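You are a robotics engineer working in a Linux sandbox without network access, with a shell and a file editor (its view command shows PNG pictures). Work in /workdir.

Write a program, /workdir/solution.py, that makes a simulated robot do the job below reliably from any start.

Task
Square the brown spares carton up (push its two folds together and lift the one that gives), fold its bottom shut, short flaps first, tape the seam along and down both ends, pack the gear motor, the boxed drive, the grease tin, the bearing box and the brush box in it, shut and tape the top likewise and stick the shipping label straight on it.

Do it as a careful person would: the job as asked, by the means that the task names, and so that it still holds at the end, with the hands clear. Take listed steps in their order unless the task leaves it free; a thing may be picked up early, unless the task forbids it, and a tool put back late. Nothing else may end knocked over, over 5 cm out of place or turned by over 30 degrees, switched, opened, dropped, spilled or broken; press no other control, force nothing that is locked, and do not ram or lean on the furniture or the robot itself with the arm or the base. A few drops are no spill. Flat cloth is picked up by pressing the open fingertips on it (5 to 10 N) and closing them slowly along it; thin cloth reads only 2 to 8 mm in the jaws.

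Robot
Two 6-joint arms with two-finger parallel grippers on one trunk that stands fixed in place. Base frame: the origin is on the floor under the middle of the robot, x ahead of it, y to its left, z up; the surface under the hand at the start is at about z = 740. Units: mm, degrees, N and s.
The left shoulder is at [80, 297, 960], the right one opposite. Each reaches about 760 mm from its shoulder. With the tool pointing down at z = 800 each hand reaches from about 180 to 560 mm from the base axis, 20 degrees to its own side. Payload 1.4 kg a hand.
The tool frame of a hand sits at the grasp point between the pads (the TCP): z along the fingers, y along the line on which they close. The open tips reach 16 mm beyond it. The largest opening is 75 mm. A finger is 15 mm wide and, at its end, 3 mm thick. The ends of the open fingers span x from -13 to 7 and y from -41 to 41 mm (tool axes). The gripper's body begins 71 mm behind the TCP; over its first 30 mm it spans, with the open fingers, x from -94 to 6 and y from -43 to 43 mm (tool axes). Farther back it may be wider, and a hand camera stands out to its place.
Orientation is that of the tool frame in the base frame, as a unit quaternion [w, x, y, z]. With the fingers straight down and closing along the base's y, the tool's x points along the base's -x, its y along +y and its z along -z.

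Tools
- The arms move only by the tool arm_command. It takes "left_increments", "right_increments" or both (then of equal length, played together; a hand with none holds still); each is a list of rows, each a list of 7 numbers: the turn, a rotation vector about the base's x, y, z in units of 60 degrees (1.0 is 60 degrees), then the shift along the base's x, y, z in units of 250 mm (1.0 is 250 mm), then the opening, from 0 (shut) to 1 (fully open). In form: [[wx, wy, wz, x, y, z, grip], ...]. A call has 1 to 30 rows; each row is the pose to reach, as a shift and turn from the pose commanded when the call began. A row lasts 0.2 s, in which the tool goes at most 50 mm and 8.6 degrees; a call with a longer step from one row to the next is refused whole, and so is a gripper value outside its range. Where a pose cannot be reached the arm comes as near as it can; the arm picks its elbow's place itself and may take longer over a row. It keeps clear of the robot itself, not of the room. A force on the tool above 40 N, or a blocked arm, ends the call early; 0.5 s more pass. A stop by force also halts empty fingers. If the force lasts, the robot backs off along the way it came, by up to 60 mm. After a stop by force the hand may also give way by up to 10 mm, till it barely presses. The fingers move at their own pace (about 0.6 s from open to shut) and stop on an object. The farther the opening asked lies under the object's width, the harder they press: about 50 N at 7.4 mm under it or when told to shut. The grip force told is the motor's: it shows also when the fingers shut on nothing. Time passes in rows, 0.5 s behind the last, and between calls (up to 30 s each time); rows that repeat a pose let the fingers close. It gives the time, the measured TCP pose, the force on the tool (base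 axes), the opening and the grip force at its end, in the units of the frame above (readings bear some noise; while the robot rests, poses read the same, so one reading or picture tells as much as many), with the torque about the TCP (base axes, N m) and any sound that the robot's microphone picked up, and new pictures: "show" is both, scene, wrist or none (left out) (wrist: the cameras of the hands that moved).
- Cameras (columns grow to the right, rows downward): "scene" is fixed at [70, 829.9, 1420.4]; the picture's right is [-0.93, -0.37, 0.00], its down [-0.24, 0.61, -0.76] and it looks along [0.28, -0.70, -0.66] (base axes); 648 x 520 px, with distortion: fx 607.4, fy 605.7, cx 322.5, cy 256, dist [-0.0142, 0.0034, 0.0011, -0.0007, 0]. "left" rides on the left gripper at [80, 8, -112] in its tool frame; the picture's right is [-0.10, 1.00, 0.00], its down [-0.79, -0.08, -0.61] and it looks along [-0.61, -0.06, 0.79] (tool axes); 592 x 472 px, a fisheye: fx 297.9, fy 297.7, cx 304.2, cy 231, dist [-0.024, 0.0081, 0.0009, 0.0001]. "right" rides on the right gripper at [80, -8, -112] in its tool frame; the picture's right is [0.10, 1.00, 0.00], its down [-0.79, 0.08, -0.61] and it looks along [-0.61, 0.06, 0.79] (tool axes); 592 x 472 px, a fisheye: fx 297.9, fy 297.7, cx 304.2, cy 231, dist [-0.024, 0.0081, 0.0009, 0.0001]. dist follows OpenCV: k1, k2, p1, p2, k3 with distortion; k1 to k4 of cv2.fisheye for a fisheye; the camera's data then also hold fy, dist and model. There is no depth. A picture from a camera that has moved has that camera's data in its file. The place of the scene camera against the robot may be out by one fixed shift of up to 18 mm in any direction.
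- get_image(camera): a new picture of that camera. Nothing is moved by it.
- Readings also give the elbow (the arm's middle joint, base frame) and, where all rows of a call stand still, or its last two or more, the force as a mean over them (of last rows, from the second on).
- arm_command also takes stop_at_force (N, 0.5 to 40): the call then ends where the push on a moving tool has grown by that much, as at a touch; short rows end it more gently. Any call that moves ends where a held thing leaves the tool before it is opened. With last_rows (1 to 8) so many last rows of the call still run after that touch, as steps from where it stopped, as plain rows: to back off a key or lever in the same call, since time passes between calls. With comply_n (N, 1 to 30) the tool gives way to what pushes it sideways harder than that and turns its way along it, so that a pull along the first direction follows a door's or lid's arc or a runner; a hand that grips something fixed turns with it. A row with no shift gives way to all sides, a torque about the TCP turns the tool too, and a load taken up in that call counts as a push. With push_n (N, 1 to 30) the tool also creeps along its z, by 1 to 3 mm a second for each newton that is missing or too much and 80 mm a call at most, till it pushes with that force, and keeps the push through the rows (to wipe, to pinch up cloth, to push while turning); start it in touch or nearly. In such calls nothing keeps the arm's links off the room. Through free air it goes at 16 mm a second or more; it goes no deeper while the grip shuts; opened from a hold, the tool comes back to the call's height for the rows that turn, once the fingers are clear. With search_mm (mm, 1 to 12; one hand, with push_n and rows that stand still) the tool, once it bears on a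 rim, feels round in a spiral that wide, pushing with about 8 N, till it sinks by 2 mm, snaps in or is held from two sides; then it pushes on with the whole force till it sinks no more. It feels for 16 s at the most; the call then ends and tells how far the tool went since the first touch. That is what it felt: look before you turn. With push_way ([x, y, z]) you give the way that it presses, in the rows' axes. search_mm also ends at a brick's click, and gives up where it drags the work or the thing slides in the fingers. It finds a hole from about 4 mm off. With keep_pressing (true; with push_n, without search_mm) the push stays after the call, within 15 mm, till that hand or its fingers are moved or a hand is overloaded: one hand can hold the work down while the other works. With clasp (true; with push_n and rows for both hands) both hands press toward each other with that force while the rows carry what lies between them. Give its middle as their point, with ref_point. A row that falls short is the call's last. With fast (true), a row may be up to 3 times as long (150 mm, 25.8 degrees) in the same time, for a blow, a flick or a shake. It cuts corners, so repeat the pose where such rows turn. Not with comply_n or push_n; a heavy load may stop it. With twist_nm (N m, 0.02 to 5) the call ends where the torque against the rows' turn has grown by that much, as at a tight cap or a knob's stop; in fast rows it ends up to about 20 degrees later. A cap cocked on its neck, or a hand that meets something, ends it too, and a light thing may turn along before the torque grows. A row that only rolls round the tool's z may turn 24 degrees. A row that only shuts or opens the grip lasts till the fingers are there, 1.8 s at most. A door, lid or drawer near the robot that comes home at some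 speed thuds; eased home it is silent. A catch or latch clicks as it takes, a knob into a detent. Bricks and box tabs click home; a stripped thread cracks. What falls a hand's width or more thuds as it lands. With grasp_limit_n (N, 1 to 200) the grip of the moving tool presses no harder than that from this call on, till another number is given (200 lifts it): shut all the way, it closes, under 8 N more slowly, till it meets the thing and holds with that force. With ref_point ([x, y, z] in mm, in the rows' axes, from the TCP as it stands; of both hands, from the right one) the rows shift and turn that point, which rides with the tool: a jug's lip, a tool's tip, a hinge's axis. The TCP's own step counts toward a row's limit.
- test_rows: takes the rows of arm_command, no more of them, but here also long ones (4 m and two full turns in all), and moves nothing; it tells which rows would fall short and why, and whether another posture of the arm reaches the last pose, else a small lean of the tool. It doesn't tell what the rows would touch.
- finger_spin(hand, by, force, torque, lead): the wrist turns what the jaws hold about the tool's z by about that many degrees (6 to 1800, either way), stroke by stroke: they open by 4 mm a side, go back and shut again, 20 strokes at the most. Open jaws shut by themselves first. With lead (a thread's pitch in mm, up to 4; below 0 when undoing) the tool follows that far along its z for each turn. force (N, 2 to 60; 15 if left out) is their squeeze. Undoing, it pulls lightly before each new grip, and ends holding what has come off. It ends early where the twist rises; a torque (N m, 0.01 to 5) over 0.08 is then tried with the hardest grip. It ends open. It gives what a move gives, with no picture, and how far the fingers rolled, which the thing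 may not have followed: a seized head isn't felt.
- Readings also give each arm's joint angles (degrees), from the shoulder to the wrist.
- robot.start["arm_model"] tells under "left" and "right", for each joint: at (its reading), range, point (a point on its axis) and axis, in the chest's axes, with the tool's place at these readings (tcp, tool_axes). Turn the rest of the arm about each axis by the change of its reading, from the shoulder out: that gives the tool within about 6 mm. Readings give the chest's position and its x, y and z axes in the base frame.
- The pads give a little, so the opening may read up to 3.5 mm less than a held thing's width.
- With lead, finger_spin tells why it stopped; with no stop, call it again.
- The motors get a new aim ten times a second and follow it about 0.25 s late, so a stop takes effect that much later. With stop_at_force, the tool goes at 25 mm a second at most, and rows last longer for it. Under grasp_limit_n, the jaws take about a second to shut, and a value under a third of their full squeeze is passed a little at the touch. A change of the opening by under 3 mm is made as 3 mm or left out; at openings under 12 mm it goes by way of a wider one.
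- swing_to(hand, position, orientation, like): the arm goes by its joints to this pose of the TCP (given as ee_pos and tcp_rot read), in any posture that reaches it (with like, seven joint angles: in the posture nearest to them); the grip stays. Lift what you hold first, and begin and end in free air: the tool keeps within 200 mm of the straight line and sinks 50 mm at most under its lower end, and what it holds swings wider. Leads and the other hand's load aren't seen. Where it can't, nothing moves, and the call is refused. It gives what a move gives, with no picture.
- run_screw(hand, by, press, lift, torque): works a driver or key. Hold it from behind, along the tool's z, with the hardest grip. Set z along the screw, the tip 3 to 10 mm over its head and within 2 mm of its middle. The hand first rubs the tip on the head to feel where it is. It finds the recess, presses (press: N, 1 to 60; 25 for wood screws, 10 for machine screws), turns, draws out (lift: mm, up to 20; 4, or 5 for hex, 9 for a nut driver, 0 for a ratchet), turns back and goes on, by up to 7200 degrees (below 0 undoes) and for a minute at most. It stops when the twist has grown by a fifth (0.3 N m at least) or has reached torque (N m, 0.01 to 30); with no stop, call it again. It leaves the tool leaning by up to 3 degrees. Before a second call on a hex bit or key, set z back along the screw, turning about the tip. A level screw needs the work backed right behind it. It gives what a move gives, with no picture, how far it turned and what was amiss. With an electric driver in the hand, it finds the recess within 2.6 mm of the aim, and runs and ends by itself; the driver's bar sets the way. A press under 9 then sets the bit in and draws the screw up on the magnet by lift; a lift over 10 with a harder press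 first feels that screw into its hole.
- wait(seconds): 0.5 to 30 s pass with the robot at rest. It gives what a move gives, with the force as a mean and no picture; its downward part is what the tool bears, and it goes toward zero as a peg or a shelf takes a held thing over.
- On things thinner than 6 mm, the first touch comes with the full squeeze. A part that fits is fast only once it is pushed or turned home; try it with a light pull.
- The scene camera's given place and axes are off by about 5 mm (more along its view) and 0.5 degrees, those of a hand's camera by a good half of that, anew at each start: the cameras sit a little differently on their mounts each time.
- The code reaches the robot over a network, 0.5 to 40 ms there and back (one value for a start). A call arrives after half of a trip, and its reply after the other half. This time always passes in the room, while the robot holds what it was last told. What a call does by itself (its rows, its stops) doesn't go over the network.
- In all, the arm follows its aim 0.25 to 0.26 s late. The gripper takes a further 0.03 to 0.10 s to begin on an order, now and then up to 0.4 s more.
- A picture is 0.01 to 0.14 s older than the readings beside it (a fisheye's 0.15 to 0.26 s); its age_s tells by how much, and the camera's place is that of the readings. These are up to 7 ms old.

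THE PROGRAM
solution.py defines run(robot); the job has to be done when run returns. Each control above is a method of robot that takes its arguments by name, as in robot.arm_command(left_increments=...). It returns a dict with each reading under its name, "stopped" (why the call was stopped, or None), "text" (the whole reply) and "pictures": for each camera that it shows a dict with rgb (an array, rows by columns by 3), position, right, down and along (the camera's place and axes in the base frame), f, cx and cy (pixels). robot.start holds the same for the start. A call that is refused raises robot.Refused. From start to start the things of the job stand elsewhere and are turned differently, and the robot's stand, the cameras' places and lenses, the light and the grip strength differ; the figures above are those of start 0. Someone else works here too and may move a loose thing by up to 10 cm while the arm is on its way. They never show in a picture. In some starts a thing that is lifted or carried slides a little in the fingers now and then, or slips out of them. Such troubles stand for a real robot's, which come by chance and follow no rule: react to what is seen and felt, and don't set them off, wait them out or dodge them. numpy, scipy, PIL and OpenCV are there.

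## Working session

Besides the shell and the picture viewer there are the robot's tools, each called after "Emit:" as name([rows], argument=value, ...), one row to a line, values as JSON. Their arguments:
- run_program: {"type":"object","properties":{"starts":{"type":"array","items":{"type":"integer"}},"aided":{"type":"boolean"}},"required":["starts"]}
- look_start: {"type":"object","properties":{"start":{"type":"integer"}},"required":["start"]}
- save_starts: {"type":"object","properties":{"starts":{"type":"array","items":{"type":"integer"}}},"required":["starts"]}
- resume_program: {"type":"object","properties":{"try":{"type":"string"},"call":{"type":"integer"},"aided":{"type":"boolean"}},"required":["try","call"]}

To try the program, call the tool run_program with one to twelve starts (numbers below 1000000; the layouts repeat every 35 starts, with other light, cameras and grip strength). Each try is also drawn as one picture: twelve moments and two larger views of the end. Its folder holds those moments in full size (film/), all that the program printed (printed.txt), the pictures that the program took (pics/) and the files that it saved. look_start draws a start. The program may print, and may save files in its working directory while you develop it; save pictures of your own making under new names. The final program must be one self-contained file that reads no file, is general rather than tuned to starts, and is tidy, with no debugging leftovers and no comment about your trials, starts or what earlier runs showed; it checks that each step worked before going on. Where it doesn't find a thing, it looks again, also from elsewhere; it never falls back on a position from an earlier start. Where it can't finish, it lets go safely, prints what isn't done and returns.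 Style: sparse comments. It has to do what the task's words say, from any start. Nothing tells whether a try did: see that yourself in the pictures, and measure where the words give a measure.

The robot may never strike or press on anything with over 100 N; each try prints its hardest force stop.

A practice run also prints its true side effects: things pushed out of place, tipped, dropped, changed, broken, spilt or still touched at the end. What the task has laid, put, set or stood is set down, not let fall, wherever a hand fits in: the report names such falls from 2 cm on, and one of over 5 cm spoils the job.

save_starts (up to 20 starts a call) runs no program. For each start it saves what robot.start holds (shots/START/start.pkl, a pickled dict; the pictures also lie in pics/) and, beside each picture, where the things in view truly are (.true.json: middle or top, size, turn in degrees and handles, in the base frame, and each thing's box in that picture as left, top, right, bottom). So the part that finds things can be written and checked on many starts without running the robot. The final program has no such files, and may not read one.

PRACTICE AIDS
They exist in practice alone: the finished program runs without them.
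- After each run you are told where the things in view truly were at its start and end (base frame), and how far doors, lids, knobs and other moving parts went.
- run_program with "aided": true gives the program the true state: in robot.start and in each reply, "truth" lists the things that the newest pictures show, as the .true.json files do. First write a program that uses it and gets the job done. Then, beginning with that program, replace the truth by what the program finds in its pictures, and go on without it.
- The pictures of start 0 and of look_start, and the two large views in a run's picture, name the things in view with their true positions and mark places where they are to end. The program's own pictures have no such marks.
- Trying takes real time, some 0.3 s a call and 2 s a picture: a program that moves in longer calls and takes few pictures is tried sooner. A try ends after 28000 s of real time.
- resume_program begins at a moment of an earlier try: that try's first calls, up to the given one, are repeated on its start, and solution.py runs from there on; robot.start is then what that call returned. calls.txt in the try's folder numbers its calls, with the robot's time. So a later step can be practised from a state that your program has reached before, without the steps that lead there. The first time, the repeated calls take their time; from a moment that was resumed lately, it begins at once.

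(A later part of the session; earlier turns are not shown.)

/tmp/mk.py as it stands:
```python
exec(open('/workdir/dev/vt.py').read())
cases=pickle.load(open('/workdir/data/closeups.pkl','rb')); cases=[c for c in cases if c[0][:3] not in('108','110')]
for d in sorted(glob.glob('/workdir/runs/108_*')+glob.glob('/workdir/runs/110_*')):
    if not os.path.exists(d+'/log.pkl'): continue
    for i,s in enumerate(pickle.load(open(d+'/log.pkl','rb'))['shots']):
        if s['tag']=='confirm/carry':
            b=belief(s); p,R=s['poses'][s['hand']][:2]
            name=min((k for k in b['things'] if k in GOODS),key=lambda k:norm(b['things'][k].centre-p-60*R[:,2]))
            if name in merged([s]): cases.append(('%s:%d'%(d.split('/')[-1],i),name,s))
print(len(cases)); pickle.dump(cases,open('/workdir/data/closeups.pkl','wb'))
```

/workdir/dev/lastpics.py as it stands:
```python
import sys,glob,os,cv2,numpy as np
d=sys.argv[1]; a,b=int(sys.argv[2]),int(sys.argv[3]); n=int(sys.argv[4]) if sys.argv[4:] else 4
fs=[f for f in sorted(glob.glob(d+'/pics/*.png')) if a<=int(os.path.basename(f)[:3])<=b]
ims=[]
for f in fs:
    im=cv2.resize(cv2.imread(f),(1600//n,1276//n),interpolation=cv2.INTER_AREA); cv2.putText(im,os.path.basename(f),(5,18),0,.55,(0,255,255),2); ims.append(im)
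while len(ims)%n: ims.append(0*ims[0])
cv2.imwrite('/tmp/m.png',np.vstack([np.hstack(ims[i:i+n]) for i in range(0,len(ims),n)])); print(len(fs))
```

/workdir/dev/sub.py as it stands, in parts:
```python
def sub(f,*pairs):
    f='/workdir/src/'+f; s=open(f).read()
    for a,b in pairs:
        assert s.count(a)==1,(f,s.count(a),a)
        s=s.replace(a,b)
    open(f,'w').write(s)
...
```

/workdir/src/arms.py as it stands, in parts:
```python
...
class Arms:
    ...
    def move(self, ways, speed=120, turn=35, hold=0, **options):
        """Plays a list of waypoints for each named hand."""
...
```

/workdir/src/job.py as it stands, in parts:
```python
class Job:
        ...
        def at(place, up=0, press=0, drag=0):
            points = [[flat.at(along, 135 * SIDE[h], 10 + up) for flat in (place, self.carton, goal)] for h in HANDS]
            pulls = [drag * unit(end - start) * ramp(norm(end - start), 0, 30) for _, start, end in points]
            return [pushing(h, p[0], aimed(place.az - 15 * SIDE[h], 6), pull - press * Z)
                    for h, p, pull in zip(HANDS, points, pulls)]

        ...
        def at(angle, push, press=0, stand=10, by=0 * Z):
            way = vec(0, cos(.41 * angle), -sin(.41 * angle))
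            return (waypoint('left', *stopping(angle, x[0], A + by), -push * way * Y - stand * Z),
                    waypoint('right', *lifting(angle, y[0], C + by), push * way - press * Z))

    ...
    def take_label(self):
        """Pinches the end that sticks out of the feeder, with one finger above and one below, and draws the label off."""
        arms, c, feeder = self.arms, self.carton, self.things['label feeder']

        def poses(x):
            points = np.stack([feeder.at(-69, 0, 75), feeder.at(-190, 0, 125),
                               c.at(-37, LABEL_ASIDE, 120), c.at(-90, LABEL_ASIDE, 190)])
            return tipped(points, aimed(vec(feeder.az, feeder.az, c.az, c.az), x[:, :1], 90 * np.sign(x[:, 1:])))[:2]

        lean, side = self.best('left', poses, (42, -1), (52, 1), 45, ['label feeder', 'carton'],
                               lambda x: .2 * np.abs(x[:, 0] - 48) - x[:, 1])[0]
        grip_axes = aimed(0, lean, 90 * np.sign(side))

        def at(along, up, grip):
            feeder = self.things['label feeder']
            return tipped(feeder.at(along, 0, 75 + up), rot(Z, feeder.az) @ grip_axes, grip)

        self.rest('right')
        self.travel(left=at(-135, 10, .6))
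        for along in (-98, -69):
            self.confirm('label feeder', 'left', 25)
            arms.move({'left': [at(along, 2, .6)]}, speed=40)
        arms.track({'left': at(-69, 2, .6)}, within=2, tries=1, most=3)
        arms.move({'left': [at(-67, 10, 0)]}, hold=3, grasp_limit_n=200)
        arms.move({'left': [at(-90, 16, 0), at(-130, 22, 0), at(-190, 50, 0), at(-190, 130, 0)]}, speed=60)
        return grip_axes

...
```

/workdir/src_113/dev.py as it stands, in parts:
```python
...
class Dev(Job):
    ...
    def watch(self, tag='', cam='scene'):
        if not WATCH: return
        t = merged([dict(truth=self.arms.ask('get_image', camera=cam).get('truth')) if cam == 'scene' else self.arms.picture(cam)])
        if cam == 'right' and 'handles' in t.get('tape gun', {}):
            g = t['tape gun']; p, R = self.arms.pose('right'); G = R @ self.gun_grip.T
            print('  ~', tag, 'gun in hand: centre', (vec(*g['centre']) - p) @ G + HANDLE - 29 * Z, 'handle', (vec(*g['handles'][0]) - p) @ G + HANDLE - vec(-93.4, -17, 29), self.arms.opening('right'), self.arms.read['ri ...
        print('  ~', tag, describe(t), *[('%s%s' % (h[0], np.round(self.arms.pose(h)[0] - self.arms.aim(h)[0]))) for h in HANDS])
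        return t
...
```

View /tmp/m.png

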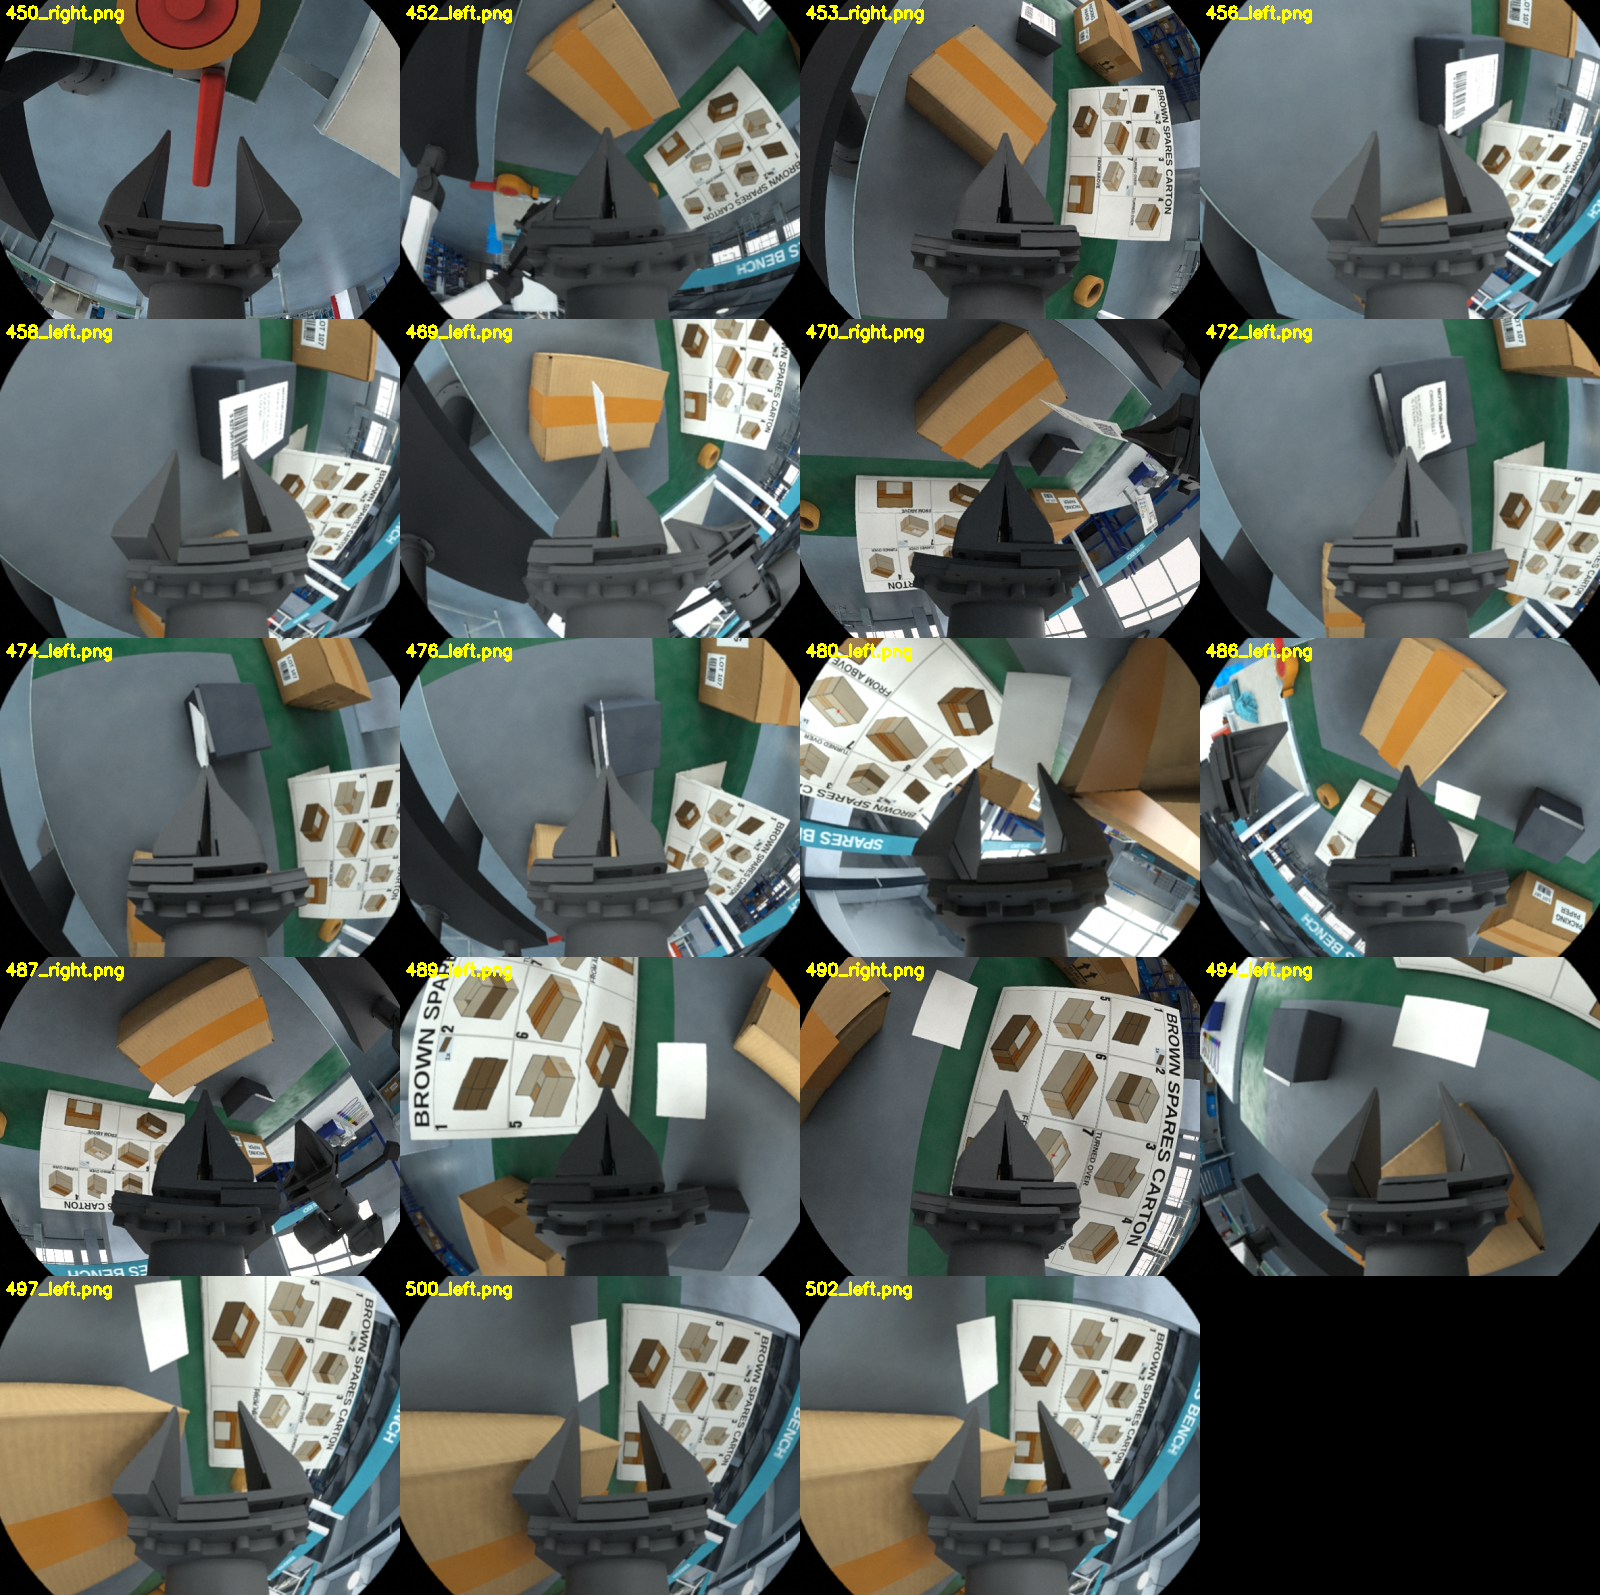

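```bash
cd /workdir; ls runs/113_start78/pics/*.png | tail -48 | xargs -n1 basename | tr '\n' ' '; python3 dev/lastpics.py runs/113_start78 455 512; cat src/dev.py src/mk.py
```

```text
413_right.png 426_left.png 433_left.png 455_right.png 457_left.png 458_right.png 462_left.png 464_left.png 470_left.png 477_left.png 478_right.png 481_left.png 483_left.png 490_left.png 498_left.png 499_right.png 502_left.png 504_left.png 510_left.png 517_left.png 518_right.png 522_left.png 524_left.png 530_left.png 537_left.png 538_right.png 541_left.png 543_left.png 549_left.png 557_left.png 558_right.png 561_left.png 563_left.png 569_left.png 576_left.png 577_right.png 580_left.png 582_left.png 589_left.png 596_left.png 597_right.png 600_left.png 602_left.png 608_left.png 616_left.png 617_right.png 625_right.png 635_right.png 16


import pickle, base64, json, sys, time
import builtins
OUT = []
def print(*a, end='\n', loud=False):
    OUT.append(' '.join(map(str, a)) + end)
    if loud: builtins.print(*a)
np.set_printoptions(precision=1, suppress=True, linewidth=200)
PARTS = {'left wall': ((-116.7,0,0), None), 'right wall': ((116.7,0,0), None), 'back wall': ((0,0,81.7), None), 'carton': ((0,0,-81.7), None)}
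for e_, s_ in (('bottom', -1), ('top', 1)):
    PARTS.update({'left %s flap' % e_: ((-116.7,46.7*s_,0), (0,0,-s_)), 'right %s flap' % e_: ((116.7,46.7*s_,0), (0,0,s_)),
                  'front %s flap' % e_: ((0,50.5*s_,-81.7), (s_,0,0)), 'back %s flap' % e_: ((0,50.5*s_,81.7), (-s_,0,0))})
def merged(shots):
    return {t['name'].replace('brown spares ', '').replace('carton ', '').replace('red ', ''): t for s in shots for t in s['truth'] or []}
def cpose(t):
    M, W = [], []
    for k, v in t.items():
        if k in PARTS:
            p, a = PARTS[k]
            if a is None: M.append(p); W.append(v['centre'])
            else:
                for s in (-50, 50): M.append(vec(*p) + s * vec(*a)); W.append(vec(*v['pivot']) + s * vec(*v['axis']))
    M, W = np.array(M, float), np.array(W, float)
    if len(M) < 3: return None
    R = Rotation.align_vectors(W - W.mean(0), M - M.mean(0))[0].as_matrix()
    return W.mean(0) - R @ M.mean(0), R
def true_thing(name, t):
    az = t['yaw'] + (0 if name == 'tape gun' else 90)
    return Thing(name, t['centre'], wrap(az, 180) if name != 'tape gun' else az)
def true_flat(t):
    k = next(k for k in ('left wall', 'back wall', 'right wall') if k in t); az = azimuth(-vec(*t[k]['axis']))
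    if 'carton' in t: az = t['carton']['yaw'] + 90
    return Thing('flat carton', vec(*t[k]['centre']) - {'l': 116, 'b': -79.5, 'r': -115.5}[k[0]] * heading(az + 90), az)
def true_carton(t, old):
    c, A = cpose(t); end = 'top' if A[2, 1] > 0 else 'bottom'
    az = old.az + wrap(azimuth(A[:, 0]) - old.az, 180)
    new = Carton(c, az, old.hinge, old.flaps)
    for name, way in (('left', -A[:, 0]), ('right', A[:, 0]), ('front', -A[:, 2]), ('back', A[:, 2])):
        if '%s %s flap' % (name, end) in t: new.flaps[new.facing(way)] = t['%s %s flap' % (name, end)]['now']
    return new
def describe(t):
    r = cpose(t)
    if r is None: return 'unseen'
    c, A = r; w = [v['now'] for k, v in t.items() if k.endswith('t wall')][:1]
    fl = ' '.join('%s=%d' % (''.join(x[0] for x in k.split()[:2]), v['now']) for k, v in sorted(t.items()) if 'flap' in k and abs(v['now']) > 2)
    return 'c%s az%.0f tip%.0f lean%.0f w%s %s' % (np.round(c), wrap(azimuth(A[:, 2]) + 45, 180) + 45, np.degrees(np.arccos(np.clip(-A[2, 1], -1, 1))), np.degrees(np.arcsin(A[2, 2])), w, fl)


class DevArms(Arms):
    def picture(self, hand):
        s = Arms.picture(self, hand); s['truth'] = self.read.get('truth'); s['time'] = self.read['time_s']; s['tag'] = LOG['tag']
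        LOG['shots'].append(dict(s, calibration=dict(vars(s['calibration'])), rgb=cv2.imencode('.png', s['rgb'])[1], belief=pickle.dumps(plain(LOG['job']))))
        return s
    def ask(self, control, **args):
        t0 = time.time(); r = Arms.ask(self, control, **args); LOG['wall'][control] = LOG['wall'].get(control, 0) + time.time() - t0
        for ln in r.get('text', '').split('\n'):
            if (ln.split(':')[0] not in r or ' hand ' in ln.split(':')[0] or 'sound' in ln or ln.startswith('stopped')) and 'joints allow' not in ln and ln.strip() and ln != 'taken':
                print('   >> %.0f' % r['time_s'], ln[:220])
        return r


def plain(job):
    def pack(v):
        if isinstance(v, Thing): return ('#', type(v).__name__, dict(vars(v)))
        if isinstance(v, list): return [pack(x) for x in v]
        return {k: pack(x) for k, x in v.items()} if isinstance(v, dict) else v
    return pack({k: v for k, v in vars(job).items() if k not in ('arms', 'load')})
def unpack(v):
    if isinstance(v, tuple) and len(v) == 3 and isinstance(v[0], str) and v[0] == '#':
        o = object.__new__(globals()[v[1]]); o.__dict__.update(v[2]); o.__dict__.setdefault('size', SIZES.get(o.name)); return o
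    if isinstance(v, list): return [unpack(x) for x in v]
    return {k: unpack(x) for k, x in v.items()} if isinstance(v, dict) else v
LOG = dict(shots=[], marks=[], tag='', wall={}, step='')


class Dev(Job):
    def __init__(self, robot):
        Job.__init__(self, robot); self.arms = DevArms(robot); LOG['job'] = self
    def note(self, *a):
        if a and isinstance(a[0], str) and a[0] == 'AGAIN':
            import traceback; e = a[1]; print('AGAIN t=%.0f' % self.arms.read['time_s'], LOG['step'], str(e)[:110], [f.name + ':%d' % f.lineno for f in traceback.extract_tb(e.__traceback__)][1:4], loud=True)
            LOG['again'] = LOG.get('again', 0) + 1
            if LOG['again'] > PATIENCE: raise Failed('out of patience')
            return
        print(' ', *[np.round(x, 1) if isinstance(x, float) else x for x in a])
    def watch(self, tag='', cam='scene'):
        if not WATCH: return
        t = merged([dict(truth=self.arms.ask('get_image', camera=cam).get('truth')) if cam == 'scene' else self.arms.picture(cam)])
        if cam == 'right' and 'handles' in t.get('tape gun', {}):
            g = t['tape gun']; p, R = self.arms.pose('right'); G = R @ self.gun_grip.T
            print('  ~', tag, 'gun in hand: centre', (vec(*g['centre']) - p) @ G + HANDLE - 29 * Z, 'handle', (vec(*g['handles'][0]) - p) @ G + HANDLE - vec(-93.4, -17, 29), self.arms.opening('right'), self.arms.read['right_finger_force']); return t
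        print('  ~', tag, describe(t), *[('%s%s' % (h[0], np.round(self.arms.pose(h)[0] - self.arms.aim(h)[0]))) for h in HANDS])
        return t
    def views(self, *hands):
        LOG['tag'] = sys._getframe(1).f_code.co_name + '/' + sys._getframe(2).f_code.co_name
        if SETTLE and LOG['tag'].startswith(('look', 'confirm')):
            a = self.arms.ask('get_image', camera=hands[0])['pictures'][hands[0]]; self.arms.ask('wait', seconds=.5); v = Job.views(self, *hands); b = v[0].shot
            g = [np.float32(cv2.cvtColor(s['rgb'], cv2.COLOR_RGB2GRAY))[:330] for s in (a, b)]; print('  settle', np.round(cv2.phaseCorrelate(*g)[0], 1), end=';'); return v
        return Job.views(self, *hands)
    def survey(self):
        Job.survey(self); t = merged(LOG['shots'])
        if t: print('  corner', self.corner[:2], *[compare(v, t) for v in self.things.values()])
    def best(self, hand, *a, **k):
        x, room = Job.best(self, hand, *a, **k); print('  ' + sys._getframe(1).f_code.co_name, hand[0], x, round(room)); return x, room
    def update_carton(self, views, *a):
        g = self.carton; fit = Job.update_carton(self, views, *a); t = merged([v.shot for v in views]); c = self.carton
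        print('  seen' if fit else '  UNSEEN', 'moved', np.round(c.centre - g.centre)[:2], round(c.az - g.az), compare(c, t), 'sh%.0f' % getattr(c, 'shear', 0), np.round(getattr(c, 'flaps', [])), '|', describe(t))
        if 'label' in LOG['step'] and 'shipping label' in t and cpose(t):
            T = true_carton(t, c); print('    label', (vec(*t['shipping label']['centre']) - T.centre) @ rot(Z, T.az), t['shipping label']['yaw'] + 90 - T.az, t['shipping label']['foot_top_z'])
        if 'pack' in LOG['step'] and cpose(t):
            T = true_carton(t, c)
            for k in GOODS:
                if k not in self.things and k in t and (k in LOG['step'] or 'brush' in LOG['step']): print('    IN', k, np.round((vec(*t[k]['centre']) - T.centre) @ rot(Z, T.az - 90) - vec(*SLOTS[k], 7 + SIZES[k][2] / 2)), t[k]['yaw'], {a: v for a, v in t[k].items() if 'tilt' in a or 'lean' in a})
        return fit
    def spot(self, name, views, *a):
        g = self.things[name]; ok = Job.spot(self, name, views, *a); c = self.things[name]
        print('  spot' if ok else '  UNSPOTTED', 'moved', np.round(c.centre - g.centre)[:2], round(c.az - g.az), compare(c, merged([v.shot for v in views])))
        return ok
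    def roller_miss(self, roller):
        seen = Job.roller_miss(self, roller); t = merged(LOG['shots'][-1:]); g = t.get('tape gun', {}); G = self.arms.pose('right')[1] @ self.gun_grip.T; err = None
        if 'handles' in g:
            d = unit(vec(*g['handles'][0]) - vec(*g['centre'])); e = unit(G @ vec(-93.4, -17, 0))
            T = rot(np.cross(e, d), np.degrees(np.arccos(e @ d))) @ G; c = self.carton; A = rot(Z, c.az); now = cpose(t)
            err = (vec(*g['centre']) + T @ vec(141, -50, 0) - c.lid(*roller) + ((c.centre - now[0]) * (1, 1, 0) if now else 0)) @ A
        print('  aim', seen, 'true', err); return seen


def compare(c, t):
    try:
        if c.name == 'label feeder': l = t['shipping label']; T = true_thing(c.name, dict(l, centre=vec(*l['centre']) + 26 * heading(l['yaw'] + 90)))
        elif c.name == 'flat carton': T = true_flat(t)
        elif c.name == 'carton': T = true_carton(t, c)
        elif c.name == 'tube': p, A = cpose(t); T = Thing('tube', p, azimuth(A[:, 1]))
        elif c.name == 'lying carton': p, A = cpose(t); T = Thing('tube', p + 38.5 * A[:, 1], azimuth(-A[:, 1]))
        else: T = true_thing(c.name, t[c.name])
    except Exception: return c.name[:4] + '?'
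    return '%s(%d,%d,%d)' % (c.name[:4], *np.round(c.centre - T.centre)[:2], round(wrap(c.az - T.az, 180 if c.name == 'carton' else min(180, c.period))))


def NOTE(*a):
    if a[0] != 'find' or a[2] < .5 or a[3] < .3: print('   ', *['%.2f' % x if isinstance(x, (float, np.floating)) else x for x in a], end=';')


def run(robot):
    job = Dev(robot); first = 0
    if RESUME:
        first, state, job.arms.sent, *cal = pickle.loads(base64.b64decode(RESUME)); job.__dict__.update(unpack(state)); job.arms.calibration.__dict__.update(*cal)
    try:
        for k, (name, *step) in enumerate(job.steps() + job.tidying()):
            if first <= k < LAST:
                LOG["tag"] = LOG["step"] = name; print('[%d] %s t=%.0f' % (k, name, job.arms.read['time_s'])); job.attempt(*step)
                LOG['marks'].append((k + 1, job.arms.read['time_s'], pickle.dumps((k + 1, plain(job), job.arms.sent, dict(vars(job.arms.calibration))))))
    except Failed as e:
        import traceback; print('FAILED', LOG['step'], str(e)[:110], [f.name + ':%d' % f.lineno for f in traceback.extract_tb(e.__traceback__)][1:4], loud=True)
    finally:
        print('offsets', *job.arms.calibration.offsets)
        print('wall', {k: round(v) for k, v in LOG['wall'].items()}, 'cpu %.0f' % time.process_time())
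        open('log.txt', 'w').write(''.join(OUT))
        pickle.dump({k: v for k, v in LOG.items() if k != 'job'}, open('log.pkl', 'wb'))
#!/usr/bin/env python3
# mk.py [-r RUN STEP] [-l LAST] [-w] [extra.py]: builds the practice solution.py
import sys,glob,pickle,base64,os,py_compile
os.chdir('/workdir/src'); a=sys.argv[1:]; res=''; last=99
if '-r' in a:
    i=a.index('-r'); d=sorted(glob.glob('/workdir/runs/%s*'%a[i+1]))[0]; m=[m for m in pickle.load(open(d+'/log.pkl','rb'))['marks'] if m[0]==int(a[i+2])][0]
    res=base64.b64encode(m[2]).decode(); print(d.split('/')[-1],'call',[l.split()[0] for l in open(d+'/calls.txt') if l.split()[0].isdigit() and abs(float(l.split()[1])-m[1])<.06][-1])
if '-l' in a: last=int(a[a.index('-l')+1])
fs=[f for f in ('core.py','arms.py','world.py','eyes.py','job.py','dev.py') if os.path.exists(f)]+[f for f in a if f.endswith('.py')]
open('/workdir/solution.py','w').write(''.join(open(f).read() for f in fs)+'\nRESUME=%r\nLAST=%d\nWATCH=%r\nSETTLE=%r\nPATIENCE=%d\n'%(res,last,'-w' in a,'-s' in a,int(a[a.index('-p')+1]) if '-p' in a else 4))
py_compile.compile('/workdir/solution.py',doraise=True)
```

View /tmp/m.png

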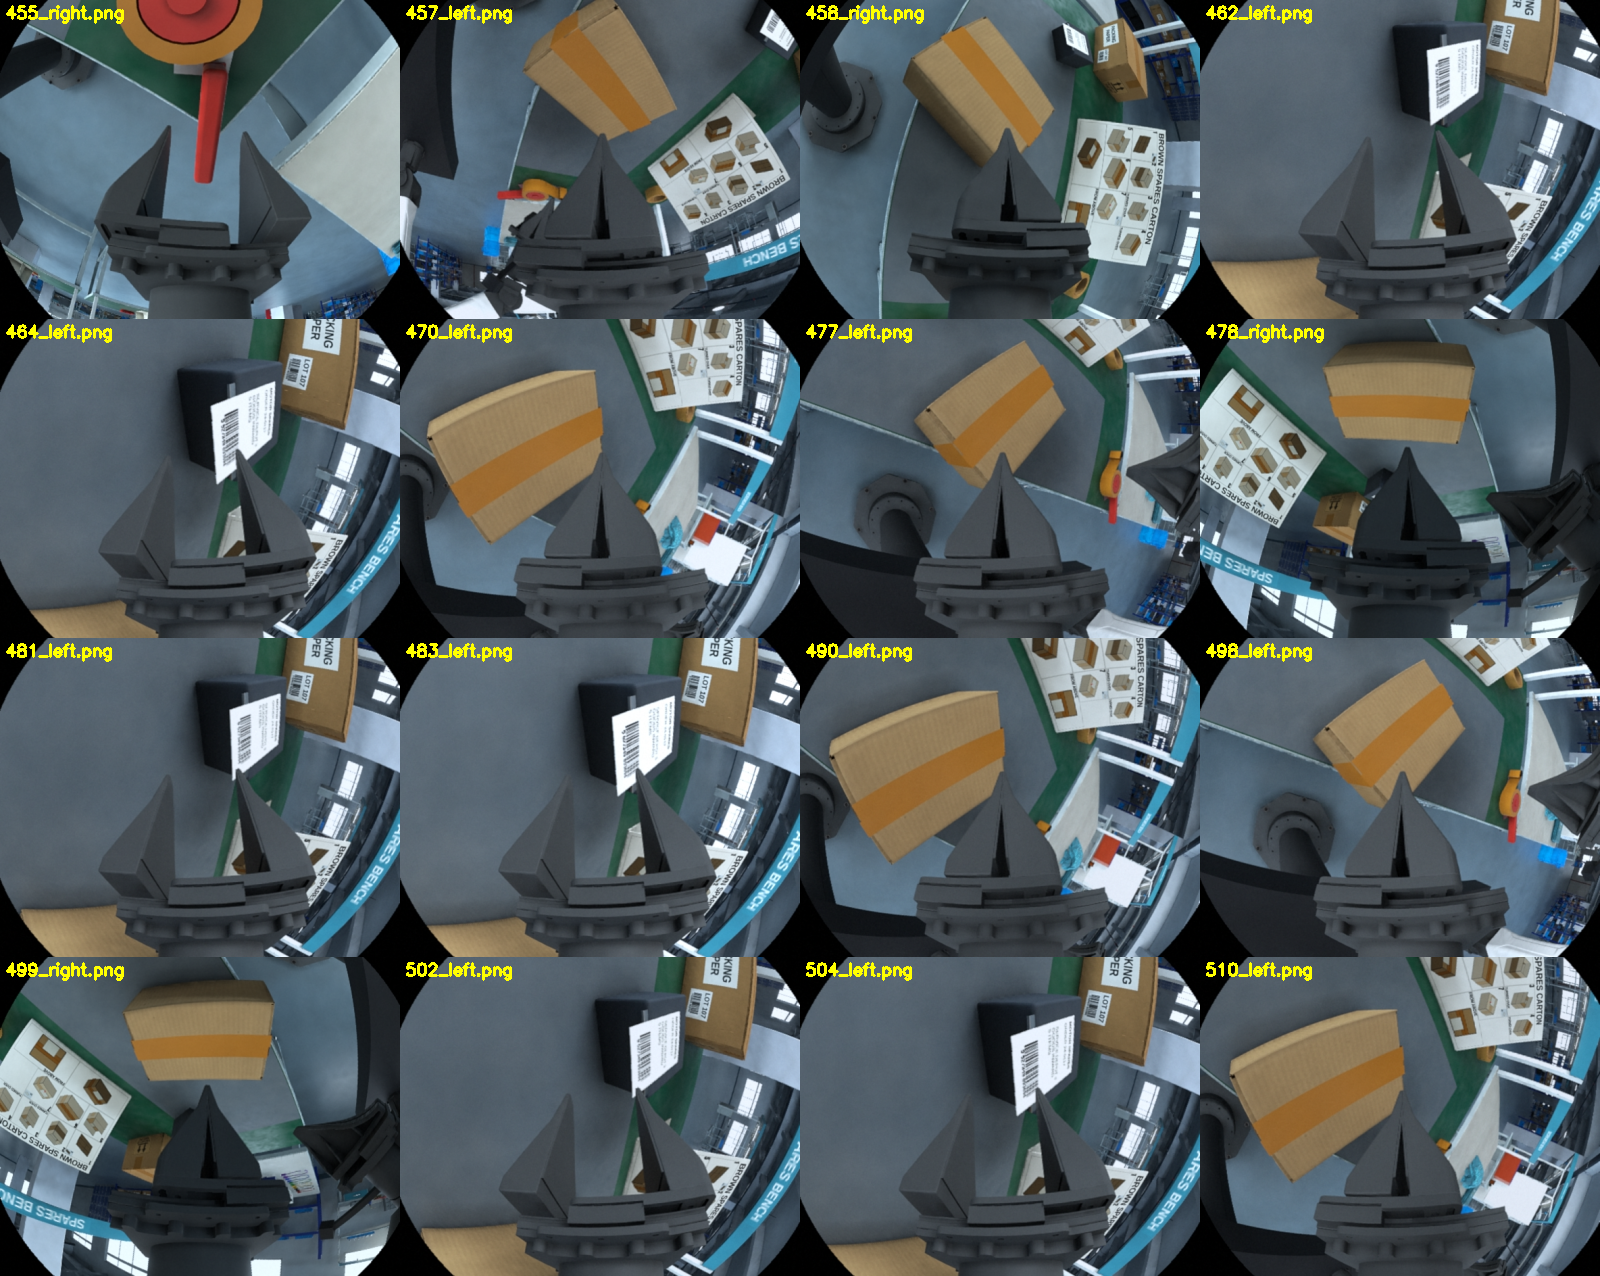

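```bash
cd /workdir/src; ./mk.py -p 2 -l 20; cd ..; grep -h -A22 "^\[20\]" runs/111_start8/log.txt runs/111_start5/log.txt | cut -c1-190
```

```text
[20] stick the label on t=912
  label [48.  1.] 34.3
  spot moved [-2. 10.] 1 labe(-7,4,-1)
  spot moved [0. 3.] 1 labe(-7,6,0)
    fit carton 0.85;  seen moved [-5. -7.] -1 cart(-8,-4,-1) sh0 [51. 89. 90. 94.] | c[454.  -4. 792.] az-27 tip180 lean0 w[90.3] bt=90 ft=90 lt=90 rt=90
    label [ 23.8  39.8 190. ] 0.5301849987174947 [886.0, 973.0]
    fit carton 0.86;  seen moved [6. 8.] 1 cart(-2,4,0) sh-0 [ 98. 100.  84. 100.] | c[454.  -4. 792.] az-27 tip180 lean0 w[90.3] bt=90 ft=90 lt=90 rt=90
    label [  0.7  28.3 105. ] -1.4277045878457386 [844.0, 845.0]
[21] rub the label down t=944
[22] put the gun back t=984
  grip 20.0 0.0 16.5
  spot moved [-0. -2.] 0 tape(-10,-8,0)
  ~ gripped gun in hand: centre [14.1 -0.6  1.3] handle [13.4 -1.1  0.8] 21.7 52.7
  spot moved [ 8. -3.] 0 tape(-4,-5,0)
[23] clear the hands t=1007
offsets [-0.8 -0.2  0.3  2.1 -0.4 -2.1  2.  -0.6 -0.6] [-0.5 -0.2  0.4  0.8 -1.  -2.9 -0.9 -0.2 -1.4]
wall {'arm_command': 1468, 'get_image': 158, 'wait': 132} cpu 82
--
[20] stick the label on t=843
  label [42.  1.] 9.6
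  spot moved [-1.  6.] 1 labe(-15,12,1)
  spot moved [ 7. -8.] -1 labe(-8,4,0)
    fit carton 0.85;  seen moved [-1. -9.] 0 cart(-3,-8,-1) sh-0 [90. 91. 84. 99.] | c[402.  -8. 792.] az-27 tip180 lean-0 w[90.2] bt=89 ft=90 lt=90 rt=90
    label [ 18.1  32.5 189. ] 0.6084123894889046 [883.0, 976.0]
    fit carton 0.89;  seen moved [ 1. 12.] 0 cart(-1,4,-1) sh0 [102. 110.  85. 102.] | c[401.  -8. 792.] az-26 tip180 lean0 w[90.2] bt=89 ft=90 lt=90 rt=90
    label [  5.2  24.4 105. ] -0.6448620536786684 [845.0, 846.0]
[21] rub the label down t=875
[22] put the gun back t=914
  grip 20.0 0.0 22.5
  spot moved [ 1. -6.] 0 tape(-14,-11,1)
  ~ gripped gun in hand: centre [18.  -4.6  3.3] handle [18.6 -5.4  3.3] 21.8 51.8
  spot moved [5. 1.] 1 tape(-10,-3,0)
[23] clear the hands t=934
offsets [-0.3 -0.7  1.9 -1.6 -0.3 -1.7  1.3  1.8 -0.9] [-1.4 -0.1  0.8  0.7 -0.8  0.9  1.1 -0.9 -0.4]
wall {'arm_command': 1362, 'get_image': 154, 'wait': 131} cpu 73
```

Emit:
run_program(starts=[75,78], aided=true)

```text
start 75: the program ran to its end; ended at 846 s after 405 calls; force stops 0; side effects: none; picture: runs/114_start75/film.png
truly, at the start (base frame, mm): brown spares carton middle [385.0, 80.0, 742.0], turned -90.0 degrees; gear motor middle [311.0, -405.0, 760.0], turned -94.0 degrees; brown spares carton inside top [340.0, 80.0, 823.0], turned -90.0 degrees; boxed drive middle [587.0, 87.0, 756.0], turned -173.0 degrees; grease tin middle [374.0, -472.0, 760.0], turned 178.0 degrees; bearing box middle [252.0, 440.0, 754.0], turned -60.0 degrees; brush box middle [502.0, 400.0, 751.0], turned -91.0 degrees; shipping label middle [505.0, 295.0, 815.0], turned -90.0 degrees; red tape gun middle [409.0, -296.0, 769.0], turned 10.0 degrees; brown spares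 carton right wall middle [385.0, -115.0, 745.0], turned to 2.0 degrees (shut 90.0, open 0.0); label feeder middle [531.0, 295.0, 777.0], turned -90.0 degrees; brown spares carton right bottom flap middle [298.0, -115.0, 745.0], turned to -0.0 degrees (shut 90.0, open 0.0); brown spares carton back wall middle [385.0, -80.0, 751.0], turned to 178.0 degrees (shut 90.0, open 0.0); brown spares carton back bottom flap middle [294.0, -80.0, 751.0], turned to 0.0 degrees (shut 90.0, open 0.0)
truly, at the end (base frame, mm): brown spares carton middle [438.0, 73.0, 792.0], turned -27.0 degrees; shipping label middle [505.0, 295.0, 815.0], turned -90.0 degrees; brown spares carton back top flap middle [383.0, -37.0, 843.0], turned to 90.3 degrees (shut 90.0, open 0.0); brown spares carton left top flap middle [333.0, 34.0, 839.0], turned to 90.0 degrees (shut 90.0, open 0.0); brown spares carton front top flap middle [420.0, 37.0, 843.0], turned to 90.3 degrees (shut 90.0, open 0.0); brown spares carton back wall middle [365.0, -73.0, 792.0], turned to 90.3 degrees (shut 90.0, open 0.0); brown spares carton right top flap middle [469.0, -34.0, 839.0], turned to 90.0 degrees (shut 90.0, open 0.0); brown spares carton left wall middle [297.0, 53.0, 792.0], turned to 89.7 degrees (shut 90.0, open 0.0); brown spares carton right wall middle [506.0, -53.0, 792.0], turned to 89.7 degrees (shut 90.0, open 0.0); label feeder middle [531.0, 295.0, 777.0], turned -90.0 degrees
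truly, parts that move: brown spares carton right wall turns from 90 (shut) to 0 (open) degrees: 2 at the start, 2 to 91.9 on the way, 89.7 at the end; brown spares carton right bottom flap turns from 90 (shut) to 0 (open) degrees: -0 at the start, -0 to 144.9 on the way, 89.7 at the end; brown spares carton back wall turns from 90 (shut) to 0 (open) degrees: 178 at the start, 45 to 178 on the way, 90.3 at the end; brown spares carton back bottom flap turns from 90 (shut) to 0 (open) degrees: 0 at the start, -3.1 to 90.3 on the way, 90 at the end; brown spares carton left bottom flap turns from 90 (shut) to 0 (open) degrees: 0 at the start, 0 to 145.2 on the way, 89.7 at the end; brown spares carton left wall turns from 90 (shut) to 0 (open) degrees: 2 at the start, 2 to 135 on the way, 89.7 at the end; brown spares carton front bottom flap turns from 90 (shut) to 0 (open) degrees: 0 at the start, -6.7 to 90.3 on the way, 90 at the end; brown spares carton left top flap turns from 90 (shut) to 0 (open) degrees: 0 at the start, -73 to 129 on the way, 90 at the end

start 78: the program ran to its end; ended at 870 s after 416 calls; force stops 0; side effects: none; picture: runs/114_start78/film.png
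truly, at the start (base frame, mm): brown spares carton middle [488.0, 54.0, 742.0], turned -67.0 degrees; gear motor middle [438.0, -447.0, 760.0], turned -79.0 degrees; brown spares carton inside top [447.0, 36.0, 823.0], turned -67.0 degrees; boxed drive middle [416.0, 347.0, 756.0], turned 94.0 degrees; grease tin middle [668.0, -451.0, 760.0], turned -133.0 degrees; bearing box middle [459.0, 238.0, 754.0], turned -150.0 degrees; brush box middle [561.0, 355.0, 751.0], turned 91.0 degrees; shipping label middle [675.0, 303.0, 815.0], turned -69.0 degrees; brown spares carton front bottom flap middle [404.0, 18.0, 742.0], turned to 0.0 degrees (shut 90.0, open 0.0); brown spares carton back bottom flap middle [468.0, -129.0, 751.0], turned to 0.0 degrees (shut 90.0, open 0.0); brown spares carton left bottom flap middle [394.0, 52.0, 748.0], turned to 0.0 degrees (shut 90.0, open 0.0); brown spares carton left wall middle [474.0, 86.0, 748.0], turned to 2.0 degrees (shut 90.0, open 0.0); brown spares carton right bottom flap middle [485.0, -160.0, 745.0], turned to -0.0 degrees (shut 90.0, open 0.0); brown spares carton left top flap middle [555.0, 121.0, 748.0], turned to 0.0 degrees (shut 90.0, open 0.0); brown spares carton back wall middle [551.0, -93.0, 751.0], turned to 178.0 degrees (shut 90.0, open 0.0); brown spares carton right wall middle [565.0, -125.0, 745.0], turned to 2.0 degrees (shut 90.0, open 0.0)
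truly, at the end (base frame, mm): brown spares carton middle [494.0, 60.0, 792.0], turned -29.0 degrees; shipping label middle [675.0, 303.0, 815.0], turned -69.0 degrees; brown spares carton back top flap middle [434.0, -47.0, 843.0], turned to 90.2 degrees (shut 90.0, open 0.0); brown spares carton left top flap middle [387.0, 26.0, 839.0], turned to 90.0 degrees (shut 90.0, open 0.0); brown spares carton back wall middle [414.0, -83.0, 792.0], turned to 90.0 degrees (shut 90.0, open 0.0); brown spares carton front top flap middle [474.0, 24.0, 843.0], turned to 90.3 degrees (shut 90.0, open 0.0); brown spares carton right top flap middle [521.0, -48.0, 839.0], turned to 90.0 degrees (shut 90.0, open 0.0); brown spares carton left wall middle [352.0, 45.0, 792.0], turned to 90.0 degrees (shut 90.0, open 0.0); brown spares carton right wall middle [556.0, -68.0, 792.0], turned to 90.0 degrees (shut 90.0, open 0.0)
truly, parts that move: brown spares carton front bottom flap turns from 90 (shut) to 0 (open) degrees: 0 at the start, -2.2 to 90.3 on the way, 90 at the end; brown spares carton back bottom flap turns from 90 (shut) to 0 (open) degrees: 0 at the start, -3.1 to 90.3 on the way, 90 at the end; brown spares carton left bottom flap turns from 90 (shut) to 0 (open) degrees: 0 at the start, 0 to 137.9 on the way, 89.7 at the end; brown spares carton left wall turns from 90 (shut) to 0 (open) degrees: 2 at the start, 2 to 135 on the way, 90 at the end; brown spares carton right bottom flap turns from 90 (shut) to 0 (open) degrees: -0 at the start, -0 to 142.2 on the way, 89.7 at the end; brown spares carton left top flap turns from 90 (shut) to 0 (open) degrees: 0 at the start, -73.1 to 123.8 on the way, 90 at the end; brown spares carton back wall turns from 90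 (shut) to 0 (open) degrees: 178 at the start, 45 to 178 on the way, 90 at the end; brown spares carton right wall turns from 90 (shut) to 0 (open) degrees: 2 at the start, 2 to 135 on the way, 90 at the end
AGAIN t=431 pack the gear motor the gear motor has moved ['pack:1979', 'carry:1937', 'confirm:1123']
AGAIN t=436 pack the gear motor the gear motor has moved ['pack:1979', 'carry:1937', 'confirm:1123']
```

```bash
cd /workdir/src; cat > /tmp/e.py <<'E'
exec(open('/workdir/dev/sub.py').read())
sub('job.py',
 ("""        arms.move({'left': [at(-67, 10, 0)]}, hold=3, grasp_limit_n=200)
""","""        self.watch('open', 'left')
        self.watch('open')
        arms.move({'left': [at(-67, 10, 0)]}, hold=3, grasp_limit_n=200)
        self.watch('shut', 'left')
        self.watch('shut')
"""))
E
python3 /tmp/e.py; ./mk.py -r 114_start75 20 -l 21 -w -p 0;  ./mk.py -r 114_start78 20 -l 21 -w -p 0; cat ../dev/vt.py | head -30; cat ../dev/sh.py | head -30
```

```text
114_start75 call 403
114_start78 call 414
import os; os.environ['OMP_NUM_THREADS']=os.environ['OPENBLAS_NUM_THREADS']='1'
import glob,pickle,time,sys
for f in ('core','arms','world','eyes','job','dev'): exec(open('/workdir/src/%s.py'%f).read())
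cv2.setNumThreads(1)
def view(s,cal=None):
    s=dict(s,rgb=cv2.imdecode(s['rgb'],1))
    if 'calibration' not in s or cal:
        cal=cal or Calibration(); h=s['hand']
        if 'calibration' in s:
            old=Calibration(); old.__dict__.update(s['calibration']); i=HANDS.index(h)
            rd={k:(*old.command(k,*v[:2],0)[:2],v[2]) for k,v in s['poses'].items()}; p,R=s['poses'][h][:2]
            s=dict(s,poses=rd,position=rd[h][0]+rd[h][1]@(R.T@(s['position']-p)-old.offsets[i,6:]))
        s=cal.placed(s,h,s['poses'][h][:2]); s['poses']={k:(*cal.true(k,*v[:2]),v[2]) for k,v in s['poses'].items()}
    else:
        c=Calibration(); c.__dict__.update(s['calibration']); s['calibration']=c
    return View(s)
def shots(run,tag=None):
    return [s for d in sorted(glob.glob('/workdir/runs/%s'%run+('' if '_' in run else '*')+'/log.pkl')) for s in pickle.load(open(d,'rb'))['shots'] if tag in (None,s['tag'])]
def belief(s):
    b=unpack(pickle.loads(s['belief']))
    for t in b['things'].values():
        if isinstance(t,Carton) and not hasattr(t,'shear'): t.shear=0.
    return b
def draw(fits,k=1,crop=None):
    ims={}
    for f in fits:
        P=marked(f.thing.outline(),f.marks)
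        for v,e,(seen,n,w,like) in zip(f.views,f.errors,f.edges(1)):
            im=ims.setdefault(id(v),cv2.resize(np.uint8(v.shot['rgb'][...,::-1]*(.6+.4*v.free[...,None])),None,fx=k,fy=k,interpolation=cv2.INTER_CUBIC if k>=1 else cv2.INTER_AREA))
            for p,l in zip(v.project(P[seen],e),like.max(1)): cv2.circle(im,tuple(np.int32(((p+.5)*k-.5)*8)),8,(255,255,0) if l>.45 else (0,0,255),-1,8,3)
#!/usr/bin/env python3
# sh.py COLS SCALE RUN[:i:j] ... : hand pictures from the logs
import sys,glob,pickle,cv2,numpy as np
ims=[]
for a in sys.argv[3:]:
    r,*ij=a.split(':')
    for d in sorted(glob.glob('/workdir/runs/%s*'%r if '_' not in r else '/workdir/runs/'+r)):
        L=list(enumerate(pickle.load(open(d+'/log.pkl','rb'))['shots']))
        if len(ij)==1: L=[l for l in L if l[1]['tag']==ij[0]]
        elif ij: L=L[slice(*[int(x) if x else None for x in ij])]
        for k,s in L:
            im=cv2.resize(cv2.imdecode(s['rgb'],1)[::-1,::-1,::-1],None,fx=float(sys.argv[2]),fy=float(sys.argv[2]),interpolation=cv2.INTER_AREA if float(sys.argv[2])<1 else cv2.INTER_CUBIC)
            cv2.putText(im,'%s %d %s %s'%(d.split('/')[-1].replace('start',''),k,s['hand'][0],s['tag']),(4,14),0,.45,(0,255,255),1); ims.append(im)
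c=int(sys.argv[1])
while len(ims)%c: ims.append(ims[0]*0)
cv2.imwrite('/tmp/m.png',np.vstack([np.hstack(ims[i:i+c]) for i in range(0,len(ims),c)]))
```

Emit:
resume_program(try="114_start78", call=414, aided=true)

```text
start 78: the program ran to its end; ended at 1124 s after 186 calls; force stops 0; side effects: none; picture: runs/115_start78/film.png
truly, at the start (base frame, mm): brown spares carton middle [488.0, 54.0, 742.0], turned -67.0 degrees; gear motor middle [438.0, -447.0, 760.0], turned -79.0 degrees; brown spares carton inside top [447.0, 36.0, 823.0], turned -67.0 degrees; boxed drive middle [416.0, 347.0, 756.0], turned 94.0 degrees; grease tin middle [668.0, -451.0, 760.0], turned -133.0 degrees; bearing box middle [459.0, 238.0, 754.0], turned -150.0 degrees; brush box middle [561.0, 355.0, 751.0], turned 91.0 degrees; shipping label middle [675.0, 303.0, 815.0], turned -69.0 degrees; brown spares carton front bottom flap middle [404.0, 18.0, 742.0], turned to 0.0 degrees (shut 90.0, open 0.0); brown spares carton back bottom flap middle [468.0, -129.0, 751.0], turned to 0.0 degrees (shut 90.0, open 0.0); brown spares carton left bottom flap middle [394.0, 52.0, 748.0], turned to 0.0 degrees (shut 90.0, open 0.0); brown spares carton left wall middle [474.0, 86.0, 748.0], turned to 2.0 degrees (shut 90.0, open 0.0); brown spares carton right bottom flap middle [485.0, -160.0, 745.0], turned to -0.0 degrees (shut 90.0, open 0.0); brown spares carton left top flap middle [555.0, 121.0, 748.0], turned to 0.0 degrees (shut 90.0, open 0.0); brown spares carton back wall middle [551.0, -93.0, 751.0], turned to 178.0 degrees (shut 90.0, open 0.0); brown spares carton right wall middle [565.0, -125.0, 745.0], turned to 2.0 degrees (shut 90.0,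 open 0.0)
truly, at the end (base frame, mm): brown spares carton middle [494.0, 60.0, 792.0], turned -29.0 degrees; shipping label middle [675.0, 303.0, 815.0], turned -69.0 degrees; brown spares carton left top flap middle [387.0, 26.0, 839.0], turned to 90.0 degrees (shut 90.0, open 0.0); brown spares carton back top flap middle [434.0, -47.0, 843.0], turned to 90.2 degrees (shut 90.0, open 0.0); brown spares carton left wall middle [352.0, 45.0, 792.0], turned to 90.0 degrees (shut 90.0, open 0.0); brown spares carton front top flap middle [474.0, 24.0, 843.0], turned to 90.3 degrees (shut 90.0, open 0.0); brown spares carton back wall middle [414.0, -83.0, 792.0], turned to 90.0 degrees (shut 90.0, open 0.0); brown spares carton right top flap middle [521.0, -48.0, 839.0], turned to 90.0 degrees (shut 90.0, open 0.0); brown spares carton right wall middle [556.0, -68.0, 792.0], turned to 90.0 degrees (shut 90.0, open 0.0)
truly, parts that move: brown spares carton front bottom flap turns from 90 (shut) to 0 (open) degrees: 0 at the start, -2.2 to 90.3 on the way, 90 at the end; brown spares carton back bottom flap turns from 90 (shut) to 0 (open) degrees: 0 at the start, -3.1 to 90.3 on the way, 90 at the end; brown spares carton left bottom flap turns from 90 (shut) to 0 (open) degrees: 0 at the start, 0 to 137.9 on the way, 89.7 at the end; brown spares carton left wall turns from 90 (shut) to 0 (open) degrees: 2 at the start, 2 to 135 on the way, 90 at the end; brown spares carton right bottom flap turns from 90 (shut) to 0 (open) degrees: -0 at the start, -0 to 142.2 on the way, 89.7 at the end; brown spares carton left top flap turns from 90 (shut) to 0 (open) degrees: 0 at the start, -73.1 to 123.8 on the way, 90 at the end; brown spares carton back wall turns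 from 90 (shut) to 0 (open) degrees: 178 at the start, 45 to 178 on the way, 90 at the end; brown spares carton right wall turns from 90 (shut) to 0 (open) degrees: 2 at the start, 2 to 135 on the way, 90 at the end
FAILED stick the label on it does not take effect ['attempt:2032']
```

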